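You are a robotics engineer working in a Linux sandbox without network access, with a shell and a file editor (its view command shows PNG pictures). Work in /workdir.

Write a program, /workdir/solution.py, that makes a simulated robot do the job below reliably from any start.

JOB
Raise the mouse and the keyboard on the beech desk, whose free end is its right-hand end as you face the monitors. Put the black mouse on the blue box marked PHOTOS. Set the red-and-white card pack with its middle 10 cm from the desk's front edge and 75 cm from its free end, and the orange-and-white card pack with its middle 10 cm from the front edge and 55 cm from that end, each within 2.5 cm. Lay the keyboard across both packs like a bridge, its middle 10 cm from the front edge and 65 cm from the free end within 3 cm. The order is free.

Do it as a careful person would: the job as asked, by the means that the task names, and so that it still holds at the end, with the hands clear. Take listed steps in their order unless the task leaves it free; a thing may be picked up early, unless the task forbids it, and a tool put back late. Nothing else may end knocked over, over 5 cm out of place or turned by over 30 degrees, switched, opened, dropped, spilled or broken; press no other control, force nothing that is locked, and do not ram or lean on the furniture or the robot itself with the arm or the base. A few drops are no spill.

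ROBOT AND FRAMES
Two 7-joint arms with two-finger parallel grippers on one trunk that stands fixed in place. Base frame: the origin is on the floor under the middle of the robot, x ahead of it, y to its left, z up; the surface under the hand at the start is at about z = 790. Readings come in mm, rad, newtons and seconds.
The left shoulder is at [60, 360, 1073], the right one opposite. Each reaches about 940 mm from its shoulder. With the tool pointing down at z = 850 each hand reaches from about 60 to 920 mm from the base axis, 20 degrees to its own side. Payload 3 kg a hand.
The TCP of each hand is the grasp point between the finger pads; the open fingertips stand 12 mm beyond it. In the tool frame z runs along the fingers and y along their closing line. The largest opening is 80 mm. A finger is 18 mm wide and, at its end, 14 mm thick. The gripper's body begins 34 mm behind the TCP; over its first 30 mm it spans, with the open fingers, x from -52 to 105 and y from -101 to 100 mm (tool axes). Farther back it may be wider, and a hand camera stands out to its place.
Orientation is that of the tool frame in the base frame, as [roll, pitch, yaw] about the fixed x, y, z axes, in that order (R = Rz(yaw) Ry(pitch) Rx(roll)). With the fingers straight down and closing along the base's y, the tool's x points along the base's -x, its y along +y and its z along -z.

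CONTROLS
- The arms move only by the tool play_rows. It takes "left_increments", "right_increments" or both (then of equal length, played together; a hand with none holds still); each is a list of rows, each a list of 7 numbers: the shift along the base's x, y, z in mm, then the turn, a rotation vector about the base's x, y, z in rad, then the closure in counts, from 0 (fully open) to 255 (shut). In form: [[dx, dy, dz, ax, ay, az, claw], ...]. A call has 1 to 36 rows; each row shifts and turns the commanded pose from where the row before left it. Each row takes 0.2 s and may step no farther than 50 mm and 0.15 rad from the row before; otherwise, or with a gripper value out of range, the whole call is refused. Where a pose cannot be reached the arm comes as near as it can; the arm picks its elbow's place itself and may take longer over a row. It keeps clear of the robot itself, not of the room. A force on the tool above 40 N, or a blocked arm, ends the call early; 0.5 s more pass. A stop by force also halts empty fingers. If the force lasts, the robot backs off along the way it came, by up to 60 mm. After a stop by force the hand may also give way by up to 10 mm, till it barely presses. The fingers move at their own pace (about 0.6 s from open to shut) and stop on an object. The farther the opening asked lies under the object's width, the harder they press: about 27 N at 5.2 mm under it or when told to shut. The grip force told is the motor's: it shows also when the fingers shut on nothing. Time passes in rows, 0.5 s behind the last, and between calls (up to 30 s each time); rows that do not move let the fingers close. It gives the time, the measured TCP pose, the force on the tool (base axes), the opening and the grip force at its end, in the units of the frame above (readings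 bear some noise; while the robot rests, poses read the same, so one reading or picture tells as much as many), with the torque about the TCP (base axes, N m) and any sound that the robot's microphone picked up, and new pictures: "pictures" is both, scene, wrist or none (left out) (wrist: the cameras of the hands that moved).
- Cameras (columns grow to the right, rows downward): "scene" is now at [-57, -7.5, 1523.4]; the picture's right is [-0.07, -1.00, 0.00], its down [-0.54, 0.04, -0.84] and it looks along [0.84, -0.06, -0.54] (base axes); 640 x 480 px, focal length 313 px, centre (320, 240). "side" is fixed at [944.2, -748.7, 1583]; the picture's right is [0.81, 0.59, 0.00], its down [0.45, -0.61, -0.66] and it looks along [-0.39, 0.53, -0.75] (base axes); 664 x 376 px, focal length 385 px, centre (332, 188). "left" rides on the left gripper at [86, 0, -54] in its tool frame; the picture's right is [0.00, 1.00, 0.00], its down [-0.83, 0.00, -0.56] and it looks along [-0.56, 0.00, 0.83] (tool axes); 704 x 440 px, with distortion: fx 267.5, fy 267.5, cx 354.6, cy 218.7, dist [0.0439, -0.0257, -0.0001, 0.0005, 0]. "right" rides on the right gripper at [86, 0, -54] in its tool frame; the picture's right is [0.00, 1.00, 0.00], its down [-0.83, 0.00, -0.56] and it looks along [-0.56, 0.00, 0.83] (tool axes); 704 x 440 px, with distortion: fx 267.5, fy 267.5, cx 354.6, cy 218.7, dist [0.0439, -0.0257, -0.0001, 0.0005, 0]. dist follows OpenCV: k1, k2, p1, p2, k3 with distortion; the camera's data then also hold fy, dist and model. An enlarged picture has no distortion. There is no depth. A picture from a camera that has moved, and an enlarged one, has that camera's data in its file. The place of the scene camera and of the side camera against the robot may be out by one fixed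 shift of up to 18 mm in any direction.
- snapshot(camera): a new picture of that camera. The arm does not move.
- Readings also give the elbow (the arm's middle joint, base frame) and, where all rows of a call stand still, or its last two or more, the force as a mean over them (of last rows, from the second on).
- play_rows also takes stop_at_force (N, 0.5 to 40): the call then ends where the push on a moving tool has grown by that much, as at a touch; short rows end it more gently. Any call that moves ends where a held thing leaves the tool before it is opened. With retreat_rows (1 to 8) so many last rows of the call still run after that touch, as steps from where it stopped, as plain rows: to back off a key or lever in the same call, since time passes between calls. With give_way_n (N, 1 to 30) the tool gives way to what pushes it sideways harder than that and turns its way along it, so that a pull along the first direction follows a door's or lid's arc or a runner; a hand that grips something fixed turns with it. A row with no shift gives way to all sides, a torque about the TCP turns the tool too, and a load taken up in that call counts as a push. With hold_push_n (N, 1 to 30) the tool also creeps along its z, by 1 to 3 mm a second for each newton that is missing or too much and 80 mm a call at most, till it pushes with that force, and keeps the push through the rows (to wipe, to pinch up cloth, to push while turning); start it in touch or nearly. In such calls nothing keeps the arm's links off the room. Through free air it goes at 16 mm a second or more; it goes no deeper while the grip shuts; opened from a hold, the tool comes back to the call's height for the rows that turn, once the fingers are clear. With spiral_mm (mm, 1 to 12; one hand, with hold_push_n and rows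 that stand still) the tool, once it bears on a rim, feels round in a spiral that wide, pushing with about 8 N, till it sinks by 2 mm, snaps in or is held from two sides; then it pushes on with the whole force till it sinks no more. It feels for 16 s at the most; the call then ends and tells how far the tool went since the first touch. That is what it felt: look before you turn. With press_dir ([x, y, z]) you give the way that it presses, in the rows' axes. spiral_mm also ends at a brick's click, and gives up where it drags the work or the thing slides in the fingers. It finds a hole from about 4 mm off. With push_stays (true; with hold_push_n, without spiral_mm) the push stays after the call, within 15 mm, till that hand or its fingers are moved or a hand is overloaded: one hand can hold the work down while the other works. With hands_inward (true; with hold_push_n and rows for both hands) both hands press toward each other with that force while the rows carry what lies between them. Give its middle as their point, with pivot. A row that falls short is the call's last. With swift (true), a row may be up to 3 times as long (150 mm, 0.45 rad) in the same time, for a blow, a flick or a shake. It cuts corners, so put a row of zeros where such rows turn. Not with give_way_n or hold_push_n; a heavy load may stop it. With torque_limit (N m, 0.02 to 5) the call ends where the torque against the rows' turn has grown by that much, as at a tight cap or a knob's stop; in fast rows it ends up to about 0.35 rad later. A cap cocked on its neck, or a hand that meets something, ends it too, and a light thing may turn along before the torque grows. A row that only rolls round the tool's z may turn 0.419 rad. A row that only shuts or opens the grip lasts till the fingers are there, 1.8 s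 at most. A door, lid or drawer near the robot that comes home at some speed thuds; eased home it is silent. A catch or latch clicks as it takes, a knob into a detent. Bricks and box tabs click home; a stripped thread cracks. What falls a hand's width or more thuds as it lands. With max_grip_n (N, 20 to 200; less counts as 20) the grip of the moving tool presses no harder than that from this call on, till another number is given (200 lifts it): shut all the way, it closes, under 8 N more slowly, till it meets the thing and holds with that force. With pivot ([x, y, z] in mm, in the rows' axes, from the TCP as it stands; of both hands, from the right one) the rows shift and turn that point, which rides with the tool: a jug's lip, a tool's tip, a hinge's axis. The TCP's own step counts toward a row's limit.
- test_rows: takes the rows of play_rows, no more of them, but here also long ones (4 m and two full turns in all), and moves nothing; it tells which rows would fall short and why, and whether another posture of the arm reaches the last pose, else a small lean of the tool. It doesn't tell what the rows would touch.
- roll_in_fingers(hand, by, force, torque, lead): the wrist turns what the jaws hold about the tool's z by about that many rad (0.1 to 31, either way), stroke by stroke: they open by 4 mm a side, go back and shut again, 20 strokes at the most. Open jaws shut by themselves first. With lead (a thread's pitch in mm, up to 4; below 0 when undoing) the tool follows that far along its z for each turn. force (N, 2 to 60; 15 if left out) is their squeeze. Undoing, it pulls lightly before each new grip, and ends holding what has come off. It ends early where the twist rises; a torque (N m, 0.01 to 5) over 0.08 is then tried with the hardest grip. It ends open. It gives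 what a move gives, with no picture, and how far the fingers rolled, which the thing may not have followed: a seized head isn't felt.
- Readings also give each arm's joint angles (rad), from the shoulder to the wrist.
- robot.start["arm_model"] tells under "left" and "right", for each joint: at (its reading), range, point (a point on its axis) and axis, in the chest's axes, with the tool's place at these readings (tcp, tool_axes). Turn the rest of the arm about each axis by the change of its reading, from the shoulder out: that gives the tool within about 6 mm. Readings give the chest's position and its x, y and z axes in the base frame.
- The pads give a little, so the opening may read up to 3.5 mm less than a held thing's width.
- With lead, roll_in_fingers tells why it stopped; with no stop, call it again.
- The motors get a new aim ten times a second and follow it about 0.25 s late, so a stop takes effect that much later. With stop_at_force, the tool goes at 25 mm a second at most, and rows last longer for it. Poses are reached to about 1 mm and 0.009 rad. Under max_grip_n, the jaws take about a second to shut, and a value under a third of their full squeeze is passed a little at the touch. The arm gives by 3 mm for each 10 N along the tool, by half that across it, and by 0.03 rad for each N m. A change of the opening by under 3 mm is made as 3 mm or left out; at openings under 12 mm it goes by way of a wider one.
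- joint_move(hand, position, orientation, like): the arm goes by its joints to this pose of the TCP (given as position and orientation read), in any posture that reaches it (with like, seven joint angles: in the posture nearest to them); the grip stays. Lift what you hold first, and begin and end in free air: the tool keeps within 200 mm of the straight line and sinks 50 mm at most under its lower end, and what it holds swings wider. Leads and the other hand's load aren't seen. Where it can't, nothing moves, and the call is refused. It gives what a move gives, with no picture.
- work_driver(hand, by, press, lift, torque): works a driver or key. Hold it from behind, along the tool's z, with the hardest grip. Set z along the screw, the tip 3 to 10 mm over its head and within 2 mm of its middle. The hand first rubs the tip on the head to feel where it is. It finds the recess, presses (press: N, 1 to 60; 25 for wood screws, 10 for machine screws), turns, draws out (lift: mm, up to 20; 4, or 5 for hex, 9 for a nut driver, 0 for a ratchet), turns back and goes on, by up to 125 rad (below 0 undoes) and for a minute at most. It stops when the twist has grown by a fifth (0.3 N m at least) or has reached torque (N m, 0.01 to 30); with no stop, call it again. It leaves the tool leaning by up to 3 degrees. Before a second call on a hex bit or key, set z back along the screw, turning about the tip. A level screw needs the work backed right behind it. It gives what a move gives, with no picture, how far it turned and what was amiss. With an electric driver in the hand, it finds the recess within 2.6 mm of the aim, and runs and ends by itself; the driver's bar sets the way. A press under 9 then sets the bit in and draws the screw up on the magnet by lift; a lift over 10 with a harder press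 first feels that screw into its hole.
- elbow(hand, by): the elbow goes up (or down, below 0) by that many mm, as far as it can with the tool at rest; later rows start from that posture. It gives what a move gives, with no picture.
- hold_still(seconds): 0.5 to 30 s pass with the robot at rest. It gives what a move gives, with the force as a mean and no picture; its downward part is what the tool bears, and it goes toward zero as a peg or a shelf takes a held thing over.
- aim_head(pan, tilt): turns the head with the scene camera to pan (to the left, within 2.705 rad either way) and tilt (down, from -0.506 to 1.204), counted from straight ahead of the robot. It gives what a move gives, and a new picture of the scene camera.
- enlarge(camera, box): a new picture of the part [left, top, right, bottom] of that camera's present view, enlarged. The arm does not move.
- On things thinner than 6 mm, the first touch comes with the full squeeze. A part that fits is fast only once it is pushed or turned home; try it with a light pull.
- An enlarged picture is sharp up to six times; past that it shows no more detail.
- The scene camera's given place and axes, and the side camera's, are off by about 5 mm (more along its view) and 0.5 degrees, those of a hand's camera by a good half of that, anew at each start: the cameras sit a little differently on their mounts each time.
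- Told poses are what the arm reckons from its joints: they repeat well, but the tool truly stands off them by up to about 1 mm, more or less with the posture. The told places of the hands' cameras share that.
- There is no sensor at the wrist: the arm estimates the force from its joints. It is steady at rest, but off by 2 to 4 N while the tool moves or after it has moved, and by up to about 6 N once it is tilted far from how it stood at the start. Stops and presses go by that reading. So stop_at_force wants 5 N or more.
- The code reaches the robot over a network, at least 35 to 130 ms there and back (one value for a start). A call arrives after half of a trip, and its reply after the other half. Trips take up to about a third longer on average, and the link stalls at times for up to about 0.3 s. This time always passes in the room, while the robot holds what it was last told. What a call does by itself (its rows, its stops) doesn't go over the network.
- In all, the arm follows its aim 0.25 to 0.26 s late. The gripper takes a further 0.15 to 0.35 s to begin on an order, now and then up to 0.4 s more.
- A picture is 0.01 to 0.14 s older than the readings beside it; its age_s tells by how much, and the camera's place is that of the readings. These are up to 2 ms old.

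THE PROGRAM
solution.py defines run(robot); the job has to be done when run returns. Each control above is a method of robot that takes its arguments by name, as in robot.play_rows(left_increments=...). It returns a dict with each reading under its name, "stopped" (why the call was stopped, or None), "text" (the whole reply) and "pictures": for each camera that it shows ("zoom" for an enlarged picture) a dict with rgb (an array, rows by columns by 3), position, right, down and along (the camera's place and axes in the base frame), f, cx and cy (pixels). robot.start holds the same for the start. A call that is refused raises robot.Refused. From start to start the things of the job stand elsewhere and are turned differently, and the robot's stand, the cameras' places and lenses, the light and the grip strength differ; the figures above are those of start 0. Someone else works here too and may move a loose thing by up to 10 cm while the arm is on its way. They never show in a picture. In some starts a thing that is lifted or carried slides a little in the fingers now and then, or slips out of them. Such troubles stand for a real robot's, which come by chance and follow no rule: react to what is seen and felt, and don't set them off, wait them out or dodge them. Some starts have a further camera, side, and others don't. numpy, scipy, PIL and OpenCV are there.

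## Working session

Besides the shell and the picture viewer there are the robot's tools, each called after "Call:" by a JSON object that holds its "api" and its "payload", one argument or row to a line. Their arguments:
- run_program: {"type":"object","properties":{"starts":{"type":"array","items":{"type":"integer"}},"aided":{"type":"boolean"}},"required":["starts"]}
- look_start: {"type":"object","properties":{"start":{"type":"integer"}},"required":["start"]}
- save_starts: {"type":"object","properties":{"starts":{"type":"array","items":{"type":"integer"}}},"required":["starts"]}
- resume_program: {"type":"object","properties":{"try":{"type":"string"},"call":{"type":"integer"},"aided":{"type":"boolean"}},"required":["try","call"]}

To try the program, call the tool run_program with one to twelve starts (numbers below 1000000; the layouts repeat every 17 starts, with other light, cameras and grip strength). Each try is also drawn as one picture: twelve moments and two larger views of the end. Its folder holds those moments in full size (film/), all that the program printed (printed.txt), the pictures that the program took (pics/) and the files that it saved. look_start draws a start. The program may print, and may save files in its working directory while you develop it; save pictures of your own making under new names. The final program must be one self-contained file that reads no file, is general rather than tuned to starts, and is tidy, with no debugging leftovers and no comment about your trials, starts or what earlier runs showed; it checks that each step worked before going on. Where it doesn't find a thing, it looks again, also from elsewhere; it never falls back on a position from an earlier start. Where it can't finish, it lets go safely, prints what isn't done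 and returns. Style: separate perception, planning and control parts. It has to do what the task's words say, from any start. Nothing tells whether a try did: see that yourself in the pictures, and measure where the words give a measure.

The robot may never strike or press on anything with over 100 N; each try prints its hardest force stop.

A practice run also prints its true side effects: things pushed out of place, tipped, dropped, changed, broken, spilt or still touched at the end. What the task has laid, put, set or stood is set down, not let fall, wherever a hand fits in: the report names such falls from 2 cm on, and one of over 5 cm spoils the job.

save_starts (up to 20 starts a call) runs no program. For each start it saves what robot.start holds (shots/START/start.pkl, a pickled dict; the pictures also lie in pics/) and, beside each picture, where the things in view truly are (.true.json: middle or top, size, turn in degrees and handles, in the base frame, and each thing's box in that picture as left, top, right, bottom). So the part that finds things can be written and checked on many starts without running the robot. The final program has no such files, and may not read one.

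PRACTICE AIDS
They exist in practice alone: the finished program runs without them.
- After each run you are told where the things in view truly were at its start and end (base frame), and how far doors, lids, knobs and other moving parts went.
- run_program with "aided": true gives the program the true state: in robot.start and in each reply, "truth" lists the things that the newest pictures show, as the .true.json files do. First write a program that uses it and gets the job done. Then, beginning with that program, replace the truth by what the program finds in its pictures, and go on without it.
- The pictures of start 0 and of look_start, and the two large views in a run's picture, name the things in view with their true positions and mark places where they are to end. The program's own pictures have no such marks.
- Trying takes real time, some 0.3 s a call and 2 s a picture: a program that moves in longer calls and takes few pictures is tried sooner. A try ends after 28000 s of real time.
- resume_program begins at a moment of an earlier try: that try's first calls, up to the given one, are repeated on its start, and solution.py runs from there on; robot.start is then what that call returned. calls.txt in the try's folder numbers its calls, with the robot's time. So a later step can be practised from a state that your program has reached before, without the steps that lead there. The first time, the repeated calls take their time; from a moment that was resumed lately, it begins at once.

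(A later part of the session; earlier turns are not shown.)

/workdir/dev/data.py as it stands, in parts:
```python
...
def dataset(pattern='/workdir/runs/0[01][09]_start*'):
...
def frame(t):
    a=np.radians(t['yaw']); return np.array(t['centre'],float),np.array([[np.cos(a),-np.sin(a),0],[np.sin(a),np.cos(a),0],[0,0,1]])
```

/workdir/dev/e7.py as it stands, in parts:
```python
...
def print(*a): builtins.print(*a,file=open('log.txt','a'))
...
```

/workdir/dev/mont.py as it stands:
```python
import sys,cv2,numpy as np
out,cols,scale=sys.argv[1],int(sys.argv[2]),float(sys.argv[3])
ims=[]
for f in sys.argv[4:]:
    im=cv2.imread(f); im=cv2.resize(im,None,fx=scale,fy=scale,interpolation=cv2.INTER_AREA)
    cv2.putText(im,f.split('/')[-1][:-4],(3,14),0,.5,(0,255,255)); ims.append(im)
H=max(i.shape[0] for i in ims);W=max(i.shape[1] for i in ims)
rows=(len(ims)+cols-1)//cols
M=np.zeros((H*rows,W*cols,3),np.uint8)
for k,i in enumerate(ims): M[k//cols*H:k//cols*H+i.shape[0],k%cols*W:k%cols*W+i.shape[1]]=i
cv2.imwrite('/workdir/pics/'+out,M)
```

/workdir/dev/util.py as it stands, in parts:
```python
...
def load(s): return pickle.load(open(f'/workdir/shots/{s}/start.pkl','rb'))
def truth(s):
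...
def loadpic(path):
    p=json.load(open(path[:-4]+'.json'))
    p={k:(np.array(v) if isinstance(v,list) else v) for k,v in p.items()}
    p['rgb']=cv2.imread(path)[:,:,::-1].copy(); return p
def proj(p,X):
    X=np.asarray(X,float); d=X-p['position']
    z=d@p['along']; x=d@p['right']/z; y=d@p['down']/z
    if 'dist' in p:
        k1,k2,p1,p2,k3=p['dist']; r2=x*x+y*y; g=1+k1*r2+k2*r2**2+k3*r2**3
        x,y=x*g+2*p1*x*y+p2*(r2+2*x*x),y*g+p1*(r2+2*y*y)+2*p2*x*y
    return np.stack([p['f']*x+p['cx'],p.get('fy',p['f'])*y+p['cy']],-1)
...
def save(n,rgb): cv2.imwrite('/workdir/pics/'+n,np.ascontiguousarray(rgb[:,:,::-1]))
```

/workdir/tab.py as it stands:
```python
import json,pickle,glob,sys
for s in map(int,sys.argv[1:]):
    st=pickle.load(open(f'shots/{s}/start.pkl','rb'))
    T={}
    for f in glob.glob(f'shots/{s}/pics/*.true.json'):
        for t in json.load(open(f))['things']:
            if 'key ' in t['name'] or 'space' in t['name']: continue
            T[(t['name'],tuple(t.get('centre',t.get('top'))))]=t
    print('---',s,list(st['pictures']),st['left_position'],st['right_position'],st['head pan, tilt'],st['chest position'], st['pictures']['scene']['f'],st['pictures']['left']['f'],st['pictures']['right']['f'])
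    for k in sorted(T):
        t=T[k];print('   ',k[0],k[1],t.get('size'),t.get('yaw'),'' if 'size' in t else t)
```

```bash
cd /workdir; ls; ls dev runs
```

```text
dev
pics
runs
shots
solution.py
start0
tab.py
dev:
colours.py
data.py
e1.py
e2.py
e3.py
e4.py
e5.py
e6.py
e7.py
hp.npy
mont.py
util.py
xlib.py

runs:
002_start0
003_start0
004_start0
005_start0
006_start0
007_start0
008_start0
009_start2
009_start3
009_start4
009_start7
010_start1
010_start10
010_start5
010_start6
010_start8
010_start9
```

```bash
cd /workdir; cat dev/util.py dev/xlib.py dev/e7.py dev/data.py dev/colours.py
```

```text
import json,pickle,glob,numpy as np,cv2
def load(s): return pickle.load(open(f'/workdir/shots/{s}/start.pkl','rb'))
def truth(s):
    T={}
    for f in glob.glob(f'/workdir/shots/{s}/pics/*.true.json'):
        for t in json.load(open(f))['things']:
            n=t['name']
            if n=='flash card pack': n='red' if t['centre'][1]>50 else 'orange'
            n={'computer mouse':'mouse','photo box':'box','beech desk':'desk'}.get(n,n)
            T[n]=t
    return T
def loadpic(path):
    p=json.load(open(path[:-4]+'.json'))
    p={k:(np.array(v) if isinstance(v,list) else v) for k,v in p.items()}
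    p['rgb']=cv2.imread(path)[:,:,::-1].copy(); return p
def proj(p,X):
    X=np.asarray(X,float); d=X-p['position']
    z=d@p['along']; x=d@p['right']/z; y=d@p['down']/z
    if 'dist' in p:
        k1,k2,p1,p2,k3=p['dist']; r2=x*x+y*y; g=1+k1*r2+k2*r2**2+k3*r2**3
        x,y=x*g+2*p1*x*y+p2*(r2+2*x*x),y*g+p1*(r2+2*y*y)+2*p2*x*y
    return np.stack([p['f']*x+p['cx'],p.get('fy',p['f'])*y+p['cy']],-1)
def ray(p,uv):
    uv=np.asarray(uv,float).reshape(-1,1,2)
    K=np.array([[p['f'],0,p['cx']],[0,p.get('fy',p['f']),p['cy']],[0,0,1]])
    n=cv2.undistortPoints(uv,K,np.array(p.get('dist',np.zeros(5)),float)).reshape(-1,2)
    return n[:,:1]*p['right']+n[:,1:]*p['down']+p['along']
def onz(p,uv,z):
    r=ray(p,uv); return p['position']+r*((z-p['position'][2])/r[:,2:])
def tri(obs):
    A=np.zeros((3,3));b=np.zeros(3)
    for p,uv in obs:
        r=ray(p,uv)[0]; r/=np.linalg.norm(r); M=np.eye(3)-np.outer(r,r); A+=M; b+=M@p['position']
    return np.linalg.solve(A,b)
def ortho(p,z,xr=(480,1120),yr=(-720,560),s=1.0):
    xs=np.arange(xr[1],xr[0],-s); ys=np.arange(yr[1],yr[0],-s)
    X,Y=np.meshgrid(xs,ys,indexing='ij'); P=np.stack([X,Y,np.full_like(X,z)],-1)
    uv=proj(p,P).astype(np.float32)
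    d=P-p['position']; zz=d@p['along']; r2=((d@p['right'])**2+(d@p['down'])**2)/zz**2
    uv[(zz<0)|(r2>2.8)]=-10
    return cv2.remap(p['rgb'],uv[...,0],uv[...,1],cv2.INTER_LINEAR)
def save(n,rgb): cv2.imwrite('/workdir/pics/'+n,np.ascontiguousarray(rgb[:,:,::-1]))
import numpy as np, math
from scipy.spatial.transform import Rotation as Rot
DOWN=np.diag([-1.,1,-1])
def Rz(a): return Rot.from_euler('z',a,degrees=True).as_matrix()
def Ry(a): return Rot.from_euler('y',a,degrees=True).as_matrix()
def Rx(a): return Rot.from_euler('x',a,degrees=True).as_matrix()
class X:
    def __init__(s,robot):
        s.r=robot; s.st=robot.start; s.claw={'left':0,'right':0}
    def pose(s,h):
        return np.array(s.st[h+'_position'],float),Rot.from_euler('xyz',s.st[h+'_orientation']).as_matrix()
    def rows(s,h,p,R,n):
        p0,R0=s.pose(h)
        d=(np.array(p,float)-p0); w=Rot.from_matrix(R@R0.T).as_rotvec()
        return [list(map(float,d/n))+list(map(float,w/n))+[s.claw[h]] for _ in range(n)]
    def need(s,h,p,R,step):
        p0,R0=s.pose(h)
        return max(1,math.ceil(np.linalg.norm(np.array(p)-p0)/step),math.ceil(Rot.from_matrix(R@R0.T).magnitude()/0.12))
    def go(s,step=30,tag='',**kw):
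        T={h:kw.pop(h) for h in('left','right') if h in kw}
        n=min(36,max(s.need(h,*T[h],step) for h in T))
        s.st=s.r.play_rows(**{h+'_increments':s.rows(h,*T[h],n) for h in T},**kw)
        for h in T:
            p,R=s.pose(h)
            print(tag,h,'t',s.st['time_s'],'aim',np.round(T[h][0],1),'err',np.round(p-T[h][0],1),np.round(np.degrees(Rot.from_matrix(R@T[h][1].T).as_rotvec()),2),'F',s.st[h+'_wrist_force'],'w',s.st[h+'_gripper_width'],s.st['stopped'])
        return s.st
    def grip(s,hs,c,**kw):
        for h in hs: s.claw[h]=c
        s.st=s.r.play_rows(**{h+'_increments':[[0,0,0,0,0,0,c]] for h in hs},**kw)
        for h in hs: print('grip',h,'t',s.st['time_s'],s.st[h+'_gripper_width'],s.st[h+'_gripper_force'],s.st[h+'_wrist_force'],s.st[h+'_position'],s.st['stopped'])
        return s.st
import builtins
def print(*a): builtins.print(*a,file=open('log.txt','a'))
import pickle
class Log:
    def __init__(s,robot):
        s.r=robot; s.start=robot.start; s.K={}; s.n=0; s.rec=[]; s.see(robot.start,'start')
    def see(s,st,tag=''):
        for t in st.get('truth',[]):
            n={'computer mouse':'mouse','photo box':'box','beech desk':'desk','keyboard':'keyboard','flash card pack':'pack'}.get(t['name'])
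            if not n: continue
            if n=='pack':
                d=[u for u in s.start['truth'] if u['name']=='beech desk'][0]['top']
                n='red' if t['centre'][1]>d[1]-180 else 'orange'
            if n!='desk' and n in s.K and n!=s.__dict__.get('held'):
                a=s.K[n]
                if np.linalg.norm(np.array(a['centre'])-t['centre'])>3 or abs(a['yaw']-t['yaw'])>2: print('!! MOVED',n,'t',st['time_s'],a['centre'],a['yaw'],'->',t['centre'],t['yaw'],t['tilt'],'R',st['right_position'],'L',st['left_position'])
            s.K[n]=t
        if st.get('pictures'):
            s.rec.append(({k:v for k,v in st.items() if k not in('pictures','text','truth','arm_model')},{c:{k:v for k,v in p.items() if k!='rgb'} for c,p in st['pictures'].items()},dict(s.K),s.__dict__.get('held')))
            pickle.dump(s.rec,open('rec.pkl','wb'))
        if 'sound' in st.get('text','') or 'heard' in st.get('text',''): print('!! SOUND',st['time_s'],[l for l in st['text'].split('\n') if 'sound' in l or 'heard' in l])
        if st.get('stopped') and 'as was asked' not in st['stopped']: print('!! STOP',st['time_s'],st['stopped'])
    def play_rows(s,**kw):
        st=s.r.play_rows(**kw); s.see(st); return st
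def run(robot):
    L=Log(robot); x=X(L); K=L.K
    C=lambda n:np.array(K[n]['centre'],float)
    x.go(right=([540,-330,1100],DOWN),left=([540,220,1100],DOWN),pictures='both')
    desk=K['desk']['top']; fx,fy=desk[0]-350,desk[1]-830
    def wrap(a,c): return (a-c+90)%180-90+c
    def move(h,n,Rf,zg,goal,gz,back):
        for attempt in range(3):
            L.held=None
            for i in range(3):
                c=C(n); R=Rf()
                x.go(**{h:([c[0]-back,c[1],915],R)},pictures='wrist')
                if np.linalg.norm(C(n)-c)<4: break
            x.go(**{h:([c[0]-back/4,c[1],850],R)},pictures='wrist')
            if np.linalg.norm(C(n)-c)>4: print('!! late move'); continue
            x.go(step=10,**{h:([c[0],c[1],zg],R)})
            x.grip([h],255,max_grip_n=20,pictures='wrist'); L.held=n
            def rel(tag):
                p,Rm=x.pose(h); print('##',n,tag,x.st['time_s'],np.round(p-C(n),1),K[n]['yaw'],K[n]['tilt'],x.st[h+'_gripper_width'])
                return x.st[h+'_gripper_width']>55
            rel('gripped')
            x.go(step=10,**{h:([c[0]-back/2,c[1],gz+17],R)},pictures='wrist')
            ok=rel('lifted')
            if ok:
                g,RG=goal()
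                x.go(step=20,**{h:([g[0],g[1],gz+17],RG)},pictures='wrist'); ok=rel('carried')
                g,RG=goal()
            if ok:
                x.go(step=4,**{h:([g[0],g[1],gz-7],RG)},stop_at_force=6)
            x.grip([h],0); p,R=x.pose(h)
            x.go(**{h:([p[0]-back/2,p[1],p[2]+110],R)},pictures='wrist'); L.held=None
            if ok: return
    move('right','orange',lambda:Rz(wrap(K['orange']['yaw']+90,-70))@DOWN,805,lambda:([fx+100,fy+550],Rz(-90)@DOWN),805,0)
    x.go(right=([fx+120,fy+400,960],DOWN))
    move('left','red',lambda:Rz(wrap(K['red']['yaw']+90,70))@DOWN,805,lambda:([fx+100,fy+750],Rz(90)@DOWN),805,0)
    x.go(left=([fx+120,fy+890,960],DOWN))
    move('right','mouse',lambda:Rz(wrap(K['mouse']['yaw']+90,0))@Ry(-20)@DOWN,810,lambda:(C('box'),Rz(wrap(K['box']['yaw'],0))@Ry(-20)@DOWN),850,60)
    if C('box')[1]-fy>250: return
    KR=Rx(10)@DOWN; KL=Rx(-10)@DOWN
    x.claw={'left':255,'right':255}
    x.go(right=([fx+140,fy+400,950],KR))
    for i in range(3):
        k=C('keyboard')
        x.go(right=([k[0]-10,k[1]-243,910],KR),left=([k[0]-10,k[1]+243,910],KL),pictures='wrist')
        if np.linalg.norm(C('keyboard')-k)<4: break
    x.go(step=15,right=([k[0],k[1]-243,808],KR),left=([k[0],k[1]+243,808],KL),pictures='wrist')
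    L.held='keyboard'
    def two(tag,rows,**kw):
        rows=[r+[0,0,0,255] for r in rows]
        piv=(np.array(x.st['left_position'])-x.st['right_position'])/2
        st=x.st=L.play_rows(left_increments=rows,right_increments=rows,hands_inward=True,hold_push_n=26,push_stays=True,pivot=list(piv),pictures='wrist',**kw)
        k=K['keyboard']; print('## kb',tag,st['time_s'],st['left_position'],st['right_position'],st.get('left_mean force'),st.get('right_mean force'),k['centre'],k['yaw'],k['tilt'],k['foot_top_z'])
        return st['left_position'][1]-st['right_position'][1]>450
    Z=[[0,0,0]]
    ok=two('squeeze',Z*18) and two('lift',[[0,0,4]]*9+Z*3) and two('carry',[[(fx+100-k[0])/16,(fy+650-k[1])/16,0]]*16+Z*3) and two('lower',[[0,0,-2.5]]*7+Z*3)
    pl,pr=np.array(x.st['left_position']),np.array(x.st['right_position'])
    x.go(step=5,right=(pr+[0,-25,0],KR),left=(pl+[0,25,0],KL))
    x.go(right=(pr+[0,-15,110],KR),left=(pl+[0,15,110],KL),pictures='wrist')
    L.held=None
    x.go(right=([540,-330,1100],DOWN),left=([540,220,1100],DOWN),pictures='both')
    print('## END',{n:(np.round(C(n)[:2]-[fx,fy]),K[n]['centre'][2],K[n]['tilt']) for n in ('red','orange','keyboard','mouse','box')})
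from util import *
import os
def dataset(pattern='/workdir/runs/0[01][09]_start*'):
    out=[]
    for d in sorted(glob.glob(pattern)):
        if not os.path.exists(d+'/rec.pkl'): continue
        rec=pickle.load(open(d+'/rec.pkl','rb'))
        files={c:sorted(glob.glob(f'{d}/pics/*_{c}.png')) for c in('left','right','scene')}
        idx={c:0 for c in files}
        for i,(st,pics,K,held) in enumerate(rec):
            for c,p in pics.items():
                if c not in files: continue
                f=files[c][idx[c]]; idx[c]+=1
                assert np.allclose(json.load(open(f[:-4]+'.json'))['position'],p['position'],atol=.2),(f,)
                K=dict(K)
                if '009_' in d and st['time_s']>31: K.pop('red',0);K.pop('orange',0)
                out.append(dict(run=d.split('/')[-1],i=i,cam=c,file=f,st=st,K=K,held=held))
    return out
def frame(t):
    a=np.radians(t['yaw']); return np.array(t['centre'],float),np.array([[np.cos(a),-np.sin(a),0],[np.sin(a),np.cos(a),0],[0,0,1]])
from data import *
D=dataset(); print(len(D))
W=700
canvas=np.full((W,1400,3),255,np.uint8)
col={'desk':(0,160,0),'orange':(255,120,0),'red':(200,0,60),'box':(0,0,255),'keyboard':(0,0,0),'mouse':(130,0,200),'near':(0,200,220)}
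rng=np.random.default_rng(0); pts=[]
for d in D:
    if d['cam']=='scene' or d['held'] or d['st'][d['cam']+'_position'][2]<900 or d['st']['time_s']>45 or len(d['K'])<6: continue
    p=loadpic(d['file']); im=np.log(cv2.GaussianBlur(p['rgb'].astype(np.float32),(0,0),1)+10)
    def samp(X):
        uv=np.round(proj(p,X)).astype(int); z=(X-p['position'])@p['along']
        ok=(uv[:,0]>0)&(uv[:,0]<704)&(uv[:,1]>0)&(uv[:,1]<295)&(z>0.55*np.linalg.norm(X-p['position'],axis=1))
        v=im[uv[ok,1],uv[ok,0]]; return np.c_[v[:,0]-v[:,1],v[:,1]-v[:,2],v.max(1)]
    dk=d['K']['desk']['top']; X=np.c_[dk[0]-350+rng.uniform(10,170,3000),dk[1]-830+rng.uniform(10,1200,3000),np.full(3000,790)]
    ref=np.median(samp(X),0)
    if d['i']==1: print(d['run'][4:],d['cam'],ref.round(2),end='; ')
    X=np.c_[dk[0]-350+rng.uniform(10,400,4000),dk[1]-830+rng.uniform(10,1200,4000),np.full(4000,790)]
    keep=np.ones(len(X),bool); near=~keep
    for n in('orange','red','box','keyboard','mouse'):
        t=d['K'][n]; c,R=frame(t); s=np.array(t['size'])/2
        C=c+np.array([[i,j,k] for i in(-1,1) for j in(-1,1) for k in(-1,1.9 if n=='keyboard' else 1)])*s@R.T
        C=p['position']+(C-p['position'])*((790-p['position'][2])/(C[:,2:]-p['position'][2])); h=cv2.convexHull(C[:,:2].astype(np.float32))
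        dist=np.array([-cv2.pointPolygonTest(h,(float(a),float(b)),True) for a,b,_ in X]); keep&=dist>7; near|=dist<14
        q=rng.uniform(-1,1,(60,3))*(s-6)*(0.7 if n=='mouse' else 1); q[:,2]=s[2]*(0.6 if n=='mouse' else 1)
        pts+=[(n,v-ref) for v in samp(c+q@R.T)]
    keep&=~((X[:,0]>dk[0]-350+230)&((X[:,1]<dk[1]-830+400)|(X[:,1]>dk[1]+50)))
    pts+=[('desk',v-ref) for v in samp(X[keep&~near])[:150]]+[('near',v-ref) for v in samp(X[keep&near])[:60]]
rng.shuffle(pts)
for n,v in pts:
    cv2.circle(canvas,(int(350+v[0]*300),int(170-v[1]*330)),1,col[n],-1)
    cv2.circle(canvas,(int(1050+v[0]*300),int(170-v[2]*230)),1,col[n],-1)
for k in np.arange(-1.,1.1,.2):
    for o in(350,1050): cv2.putText(canvas,'%.1f'%k,(int(o+k*300)-10,695),0,.4,(0,0,0)); cv2.line(canvas,(int(o+k*300),675),(int(o+k*300),683),(0,0,0))
for k in np.arange(-2.2,1,.2):
    cv2.putText(canvas,'%.1f'%k,(0,int(170-k*330)),0,.4,(0,0,0)); cv2.putText(canvas,'%.1f'%k,(700,int(170-k*230)),0,.4,(0,0,0))
save('col.png',canvas)
```

```bash
cd /workdir/dev; sed -i "s|    if d\['i'\]==1: print|    if np.isnan(ref).any(): continue\n    if d['i']==1: print|" colours.py; python3 colours.py 2>&1 | tail -5; ls ../runs/010_start1/pics | head -80; python3 ../tab.py | head -60
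```

```text
  return _methods._mean(a, axis=axis, dtype=dtype,
numpy/_core/_methods.py:136: RuntimeWarning: invalid value encountered in divide
  ret = um.true_divide(
384
start2 right [0.35 0.44 4.98]; start2 left [0.35 0.41 4.98]; start3 right [0.29 0.42 5.16]; start3 left [0.3  0.42 5.06]; start4 right [0.33 0.47 5.08]; start4 left [0.31 0.42 5.03]; start7 right [0.35 0.46 5.15]; start7 left [0.34 0.43 5.07]; start1 right [0.27 0.43 5.22]; start1 left [0.24 0.38 5.22]; start10 right [0.34 0.45 4.99]; start10 left [0.36 0.42 5.04]; start5 right [0.3  0.45 5.13]; start5 left [0.26 0.36 5.06]; start6 right [0.33 0.48 4.94]; start6 left [0.32 0.44 5.04]; start8 right [0.33 0.41 4.79]; start8 left [0.32 0.4  4.92]; start9 right [0.28 0.44 5.09]; start9 left [0.31 0.41 4.98]; 000_left.json
000_left.png
000_right.json
000_right.png
000_scene.json
000_scene.png
000_side.json
000_side.png
001_left.json
001_left.png
001_right.json
001_right.png
001_scene.json
001_scene.png
002_right.json
002_right.png
003_right.json
003_right.png
006_right.json
006_right.png
007_right.json
007_right.png
008_right.json
008_right.png
012_right.json
012_right.png
015_left.json
015_left.png
016_left.json
016_left.png
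019_left.json
019_left.png
020_left.json
020_left.png
021_left.json
021_left.png
025_left.json
025_left.png
028_right.json
028_right.png
029_right.json
029_right.png
031_right.json
031_right.png
033_right.json
033_right.png
034_right.json
034_right.png
038_right.json
038_right.png
```

View /workdir/pics/col.png

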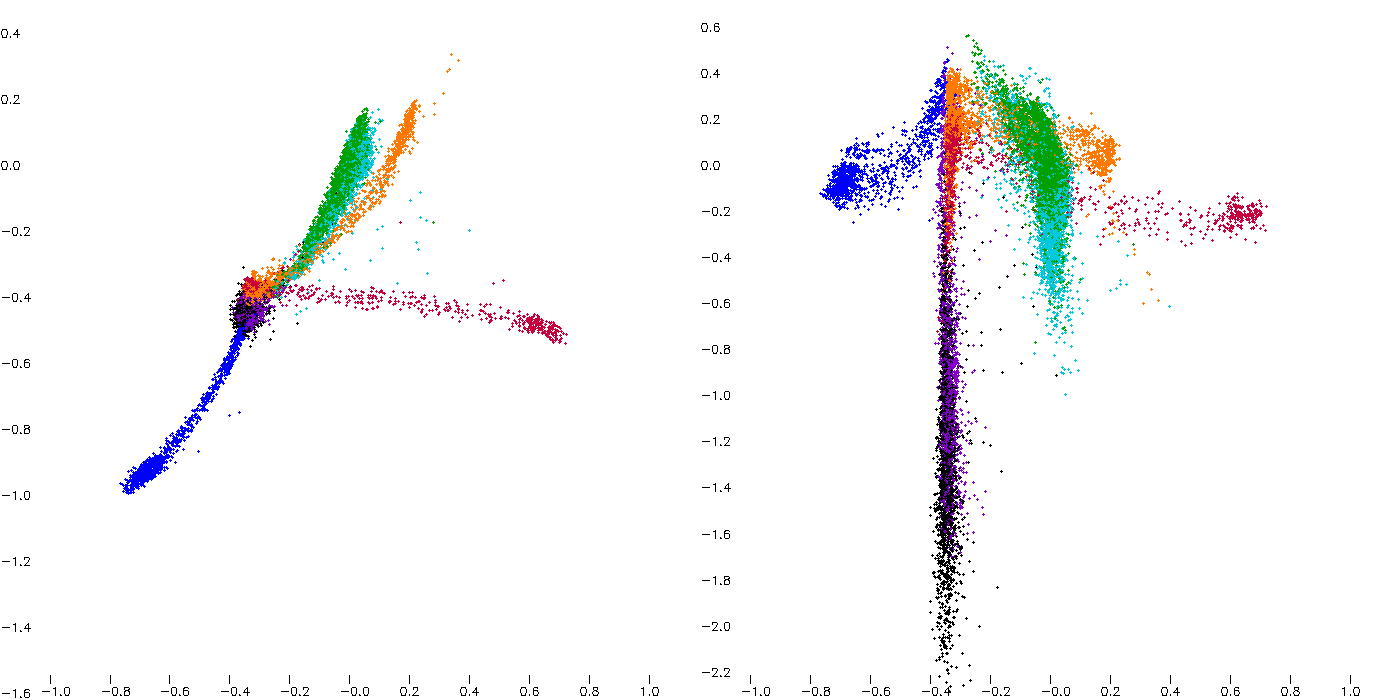

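View /workdir/start0/pics/000_scene.png

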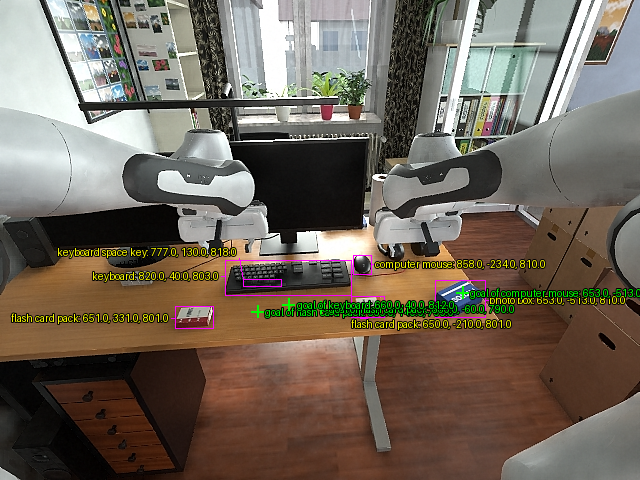

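```bash
cd /workdir/dev; R=../runs/010_start1/pics; python3 mont.py ../pics/m.png 2 1 $R/001_left.png $R/001_right.png $R/002_right.png $R/003_right.png $R/028_right.png $R/029_right.png; python3 - <<'E'
from util import *
for s in range(17):
    T=truth(s); d=T['desk']['top']; fx,fy=d[0]-350,d[1]-830
    print(s,fx,fy,*['%s(%d,%d,%d)'%(n[0],T[n]['centre'][0]-fx,T[n]['centre'][1]-fy,T[n]['yaw']) for n in('orange','red','box','mouse','keyboard') if n in T], 'side' in load(s)['pictures'])
E
```

```text
0 560.0 -610.0 o(90,400,0) r(91,941,0) b(93,97,115) m(298,376,87) k(260,650,-90) True
1 510.0 -660.0 o(90,400,0) r(110,950,0) b(103,298,-178) m(320,375,-100) k(260,650,-90) True
2 560.0 -660.0 o(95,419,0) r(120,964,0) b(87,210,-92) m(320,375,-100) k(260,650,-90) True
3 510.0 -560.0 o(125,402,0) r(110,950,0) b(144,216,-49) m(320,375,-100) k(260,650,-90) True
4 510.0 -660.0 o(106,386,0) r(119,969,0) b(143,88,-87) m(320,375,-100) k(260,650,-90) True
5 510.0 -560.0 o(112,420,0) r(98,948,0) b(52,285,-164) m(320,375,-100) k(260,650,-90) True
6 510.0 -560.0 o(75,408,0) r(110,950,0) b(122,163,-111) m(320,375,-100) k(260,650,-90) True
7 560.0 -660.0 o(74,404,0) r(96,952,0) b(52,228,90) m(320,375,-100) k(260,650,-90) True
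8 510.0 -660.0 o(129,413,0) r(100,969,0) b(142,232,-104) m(320,375,-100) k(260,650,-90) True
9 510.0 -660.0 o(98,417,0) r(111,933,0) b(173,68,-81) m(320,375,-100) k(275,651,-90) True
10 510.0 -560.0 o(95,385,0) r(110,950,0) b(174,109,73) m(320,375,-100) k(260,650,-90) True
11 510.0 -560.0 o(119,386,0) r(98,941,0) b(88,223,-56) m(320,375,-100) k(260,650,-90) True
12 560.0 -660.0 o(90,400,0) r(92,948,0) b(114,150,-118) m(320,375,-100) k(260,650,-90) True
13 510.0 -660.0 o(126,407,0) r(114,940,0) b(102,141,-96) m(320,375,-100) k(260,650,-90) True
14 560.0 -560.0 o(90,400,0) r(110,950,0) b(71,178,139) m(320,375,-100) k(258,658,-90) True
15 510.0 -610.0 o(83,389,0) r(97,974,0) b(35,129,95) m(320,375,-100) k(240,654,-90) True
16 510.0 -560.0 o(104,418,0) r(127,947,0) b(183,188,-84) m(320,375,-100) k(260,650,-90) True
```

View /workdir/pics/m.png

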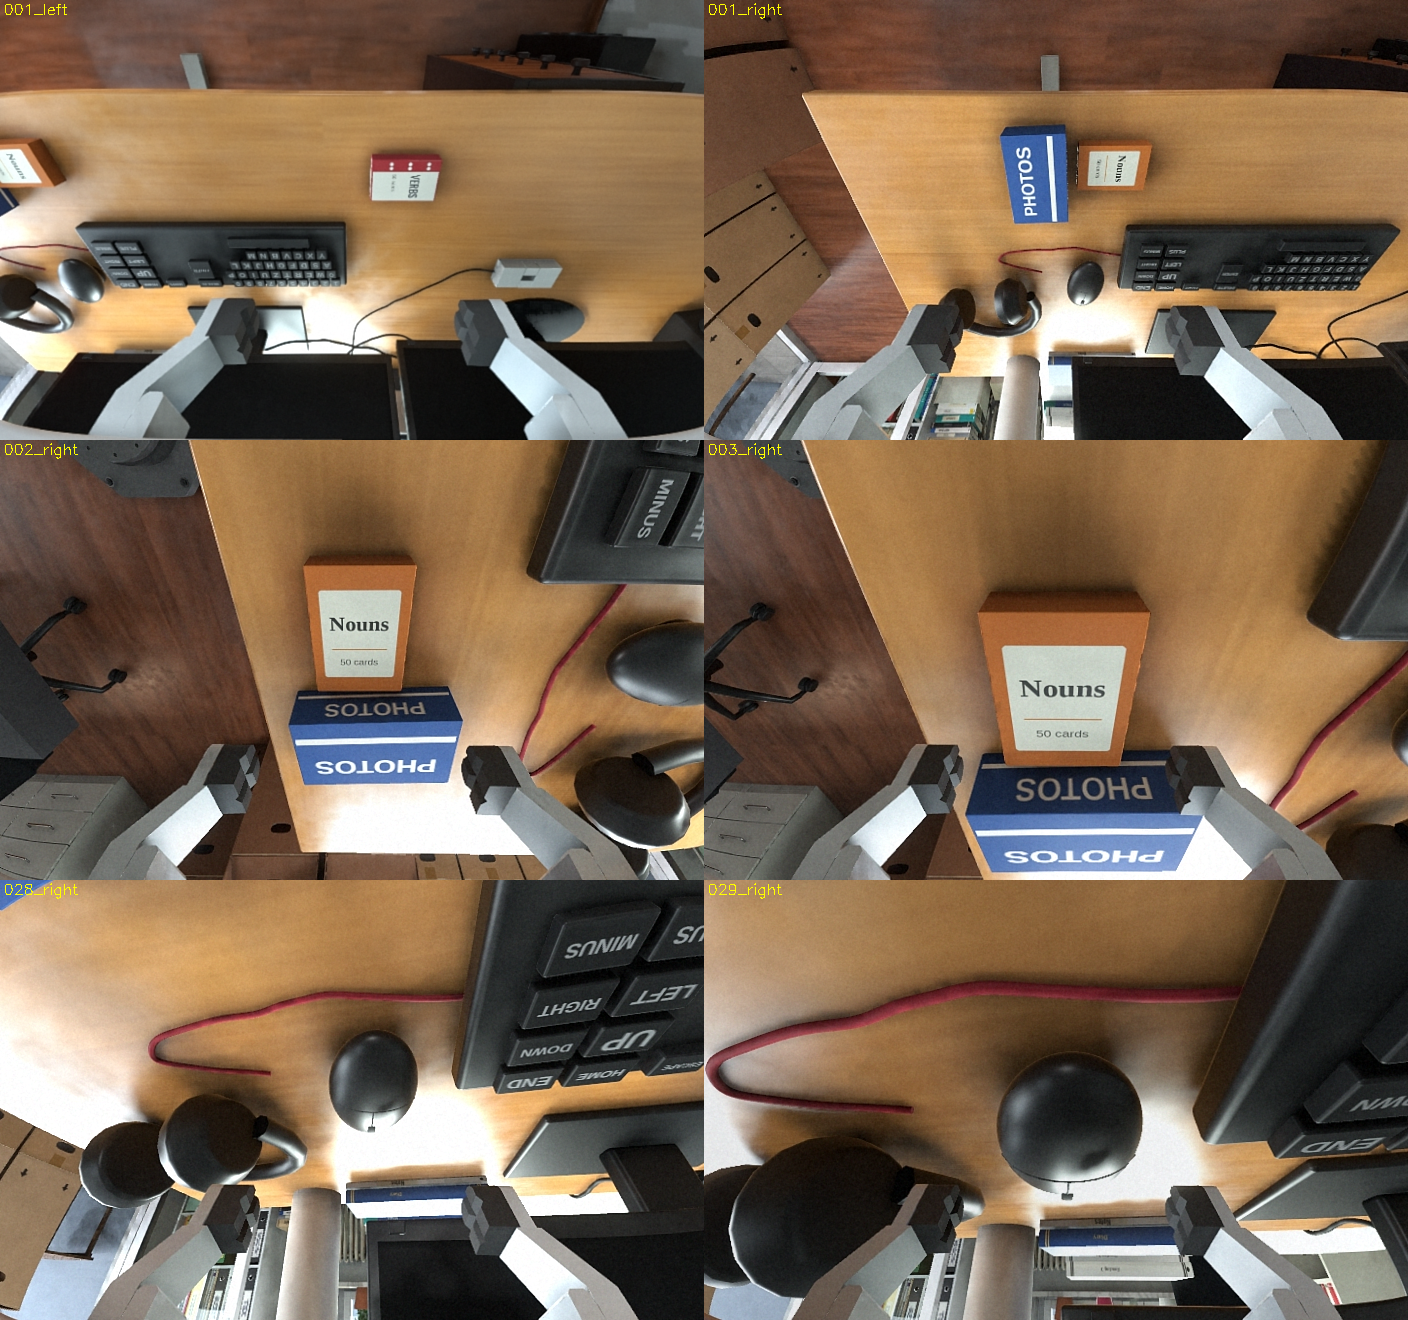

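```bash
cd /workdir/dev; cat > tex.py <<'E'
from data import *
D=dataset()
def tex(d,n,z,half,s=3):
    p=loadpic(d['file']); c,R=frame(d['K'][n])
    g=np.arange(-half,half,1/s); U,V=np.meshgrid(g,g)
    P=np.stack([c[0]+U*R[0,0]-V*R[0,1],c[1]+U*R[1,0]-V*R[1,1],np.full_like(U,z)],-1)
    uv=proj(p,P).astype(np.float32); im=cv2.remap(p['rgb'],uv[...,0],uv[...,1],cv2.INTER_LINEAR)
    sz=np.array(d['K'][n]['size'])/2
    cv2.rectangle(im,(int((half-sz[0])*s),int((half-sz[1])*s)),(int((half+sz[0])*s),int((half+sz[1])*s)),(0,255,0),1)
    return cv2.resize(im,(420,420))
F=lambda r,f:[d for d in D if d['file'].endswith(f'{r}/pics/{f}.png')][0]
a=[tex(F('010_start1','002_right'),'orange',812,70),tex(F('010_start1','015_left'),'red',812,70),tex(F('010_start1','001_right'),'box',830,90)]
b=[tex(F('010_start1','028_right'),'mouse',810,90),tex(F('010_start1','001_right'),'mouse',810,200),tex(F('010_start1','001_left'),'keyboard',814,260)]
save('m.png',np.vstack([np.hstack(a),np.hstack(b)]))
for n,t in F('010_start1','001_right')['K'].items(): print(n,{k:t.get(k) for k in('centre','size','yaw')})
E
python3 tex.py
```

```text
mouse {'centre': [830.0, -285.0, 810.0], 'size': [66.0, 112.0, 40.0], 'yaw': -100.0}
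box {'centre': [613.0, -362.0, 810.0], 'size': [130.0, 80.0, 40.0], 'yaw': -178.0}
red {'centre': [620.0, 290.0, 801.0], 'size': [65.0, 95.0, 22.0], 'yaw': 0.0}
desk {'centre': None, 'size': [1600.0, 660.0], 'yaw': -90.0}
orange {'centre': [600.0, -260.0, 801.0], 'size': [65.0, 95.0, 22.0], 'yaw': 0.0}
keyboard {'centre': [770.0, -10.0, 803.0], 'size': [430.0, 135.0, 22.0], 'yaw': -90.0}
```

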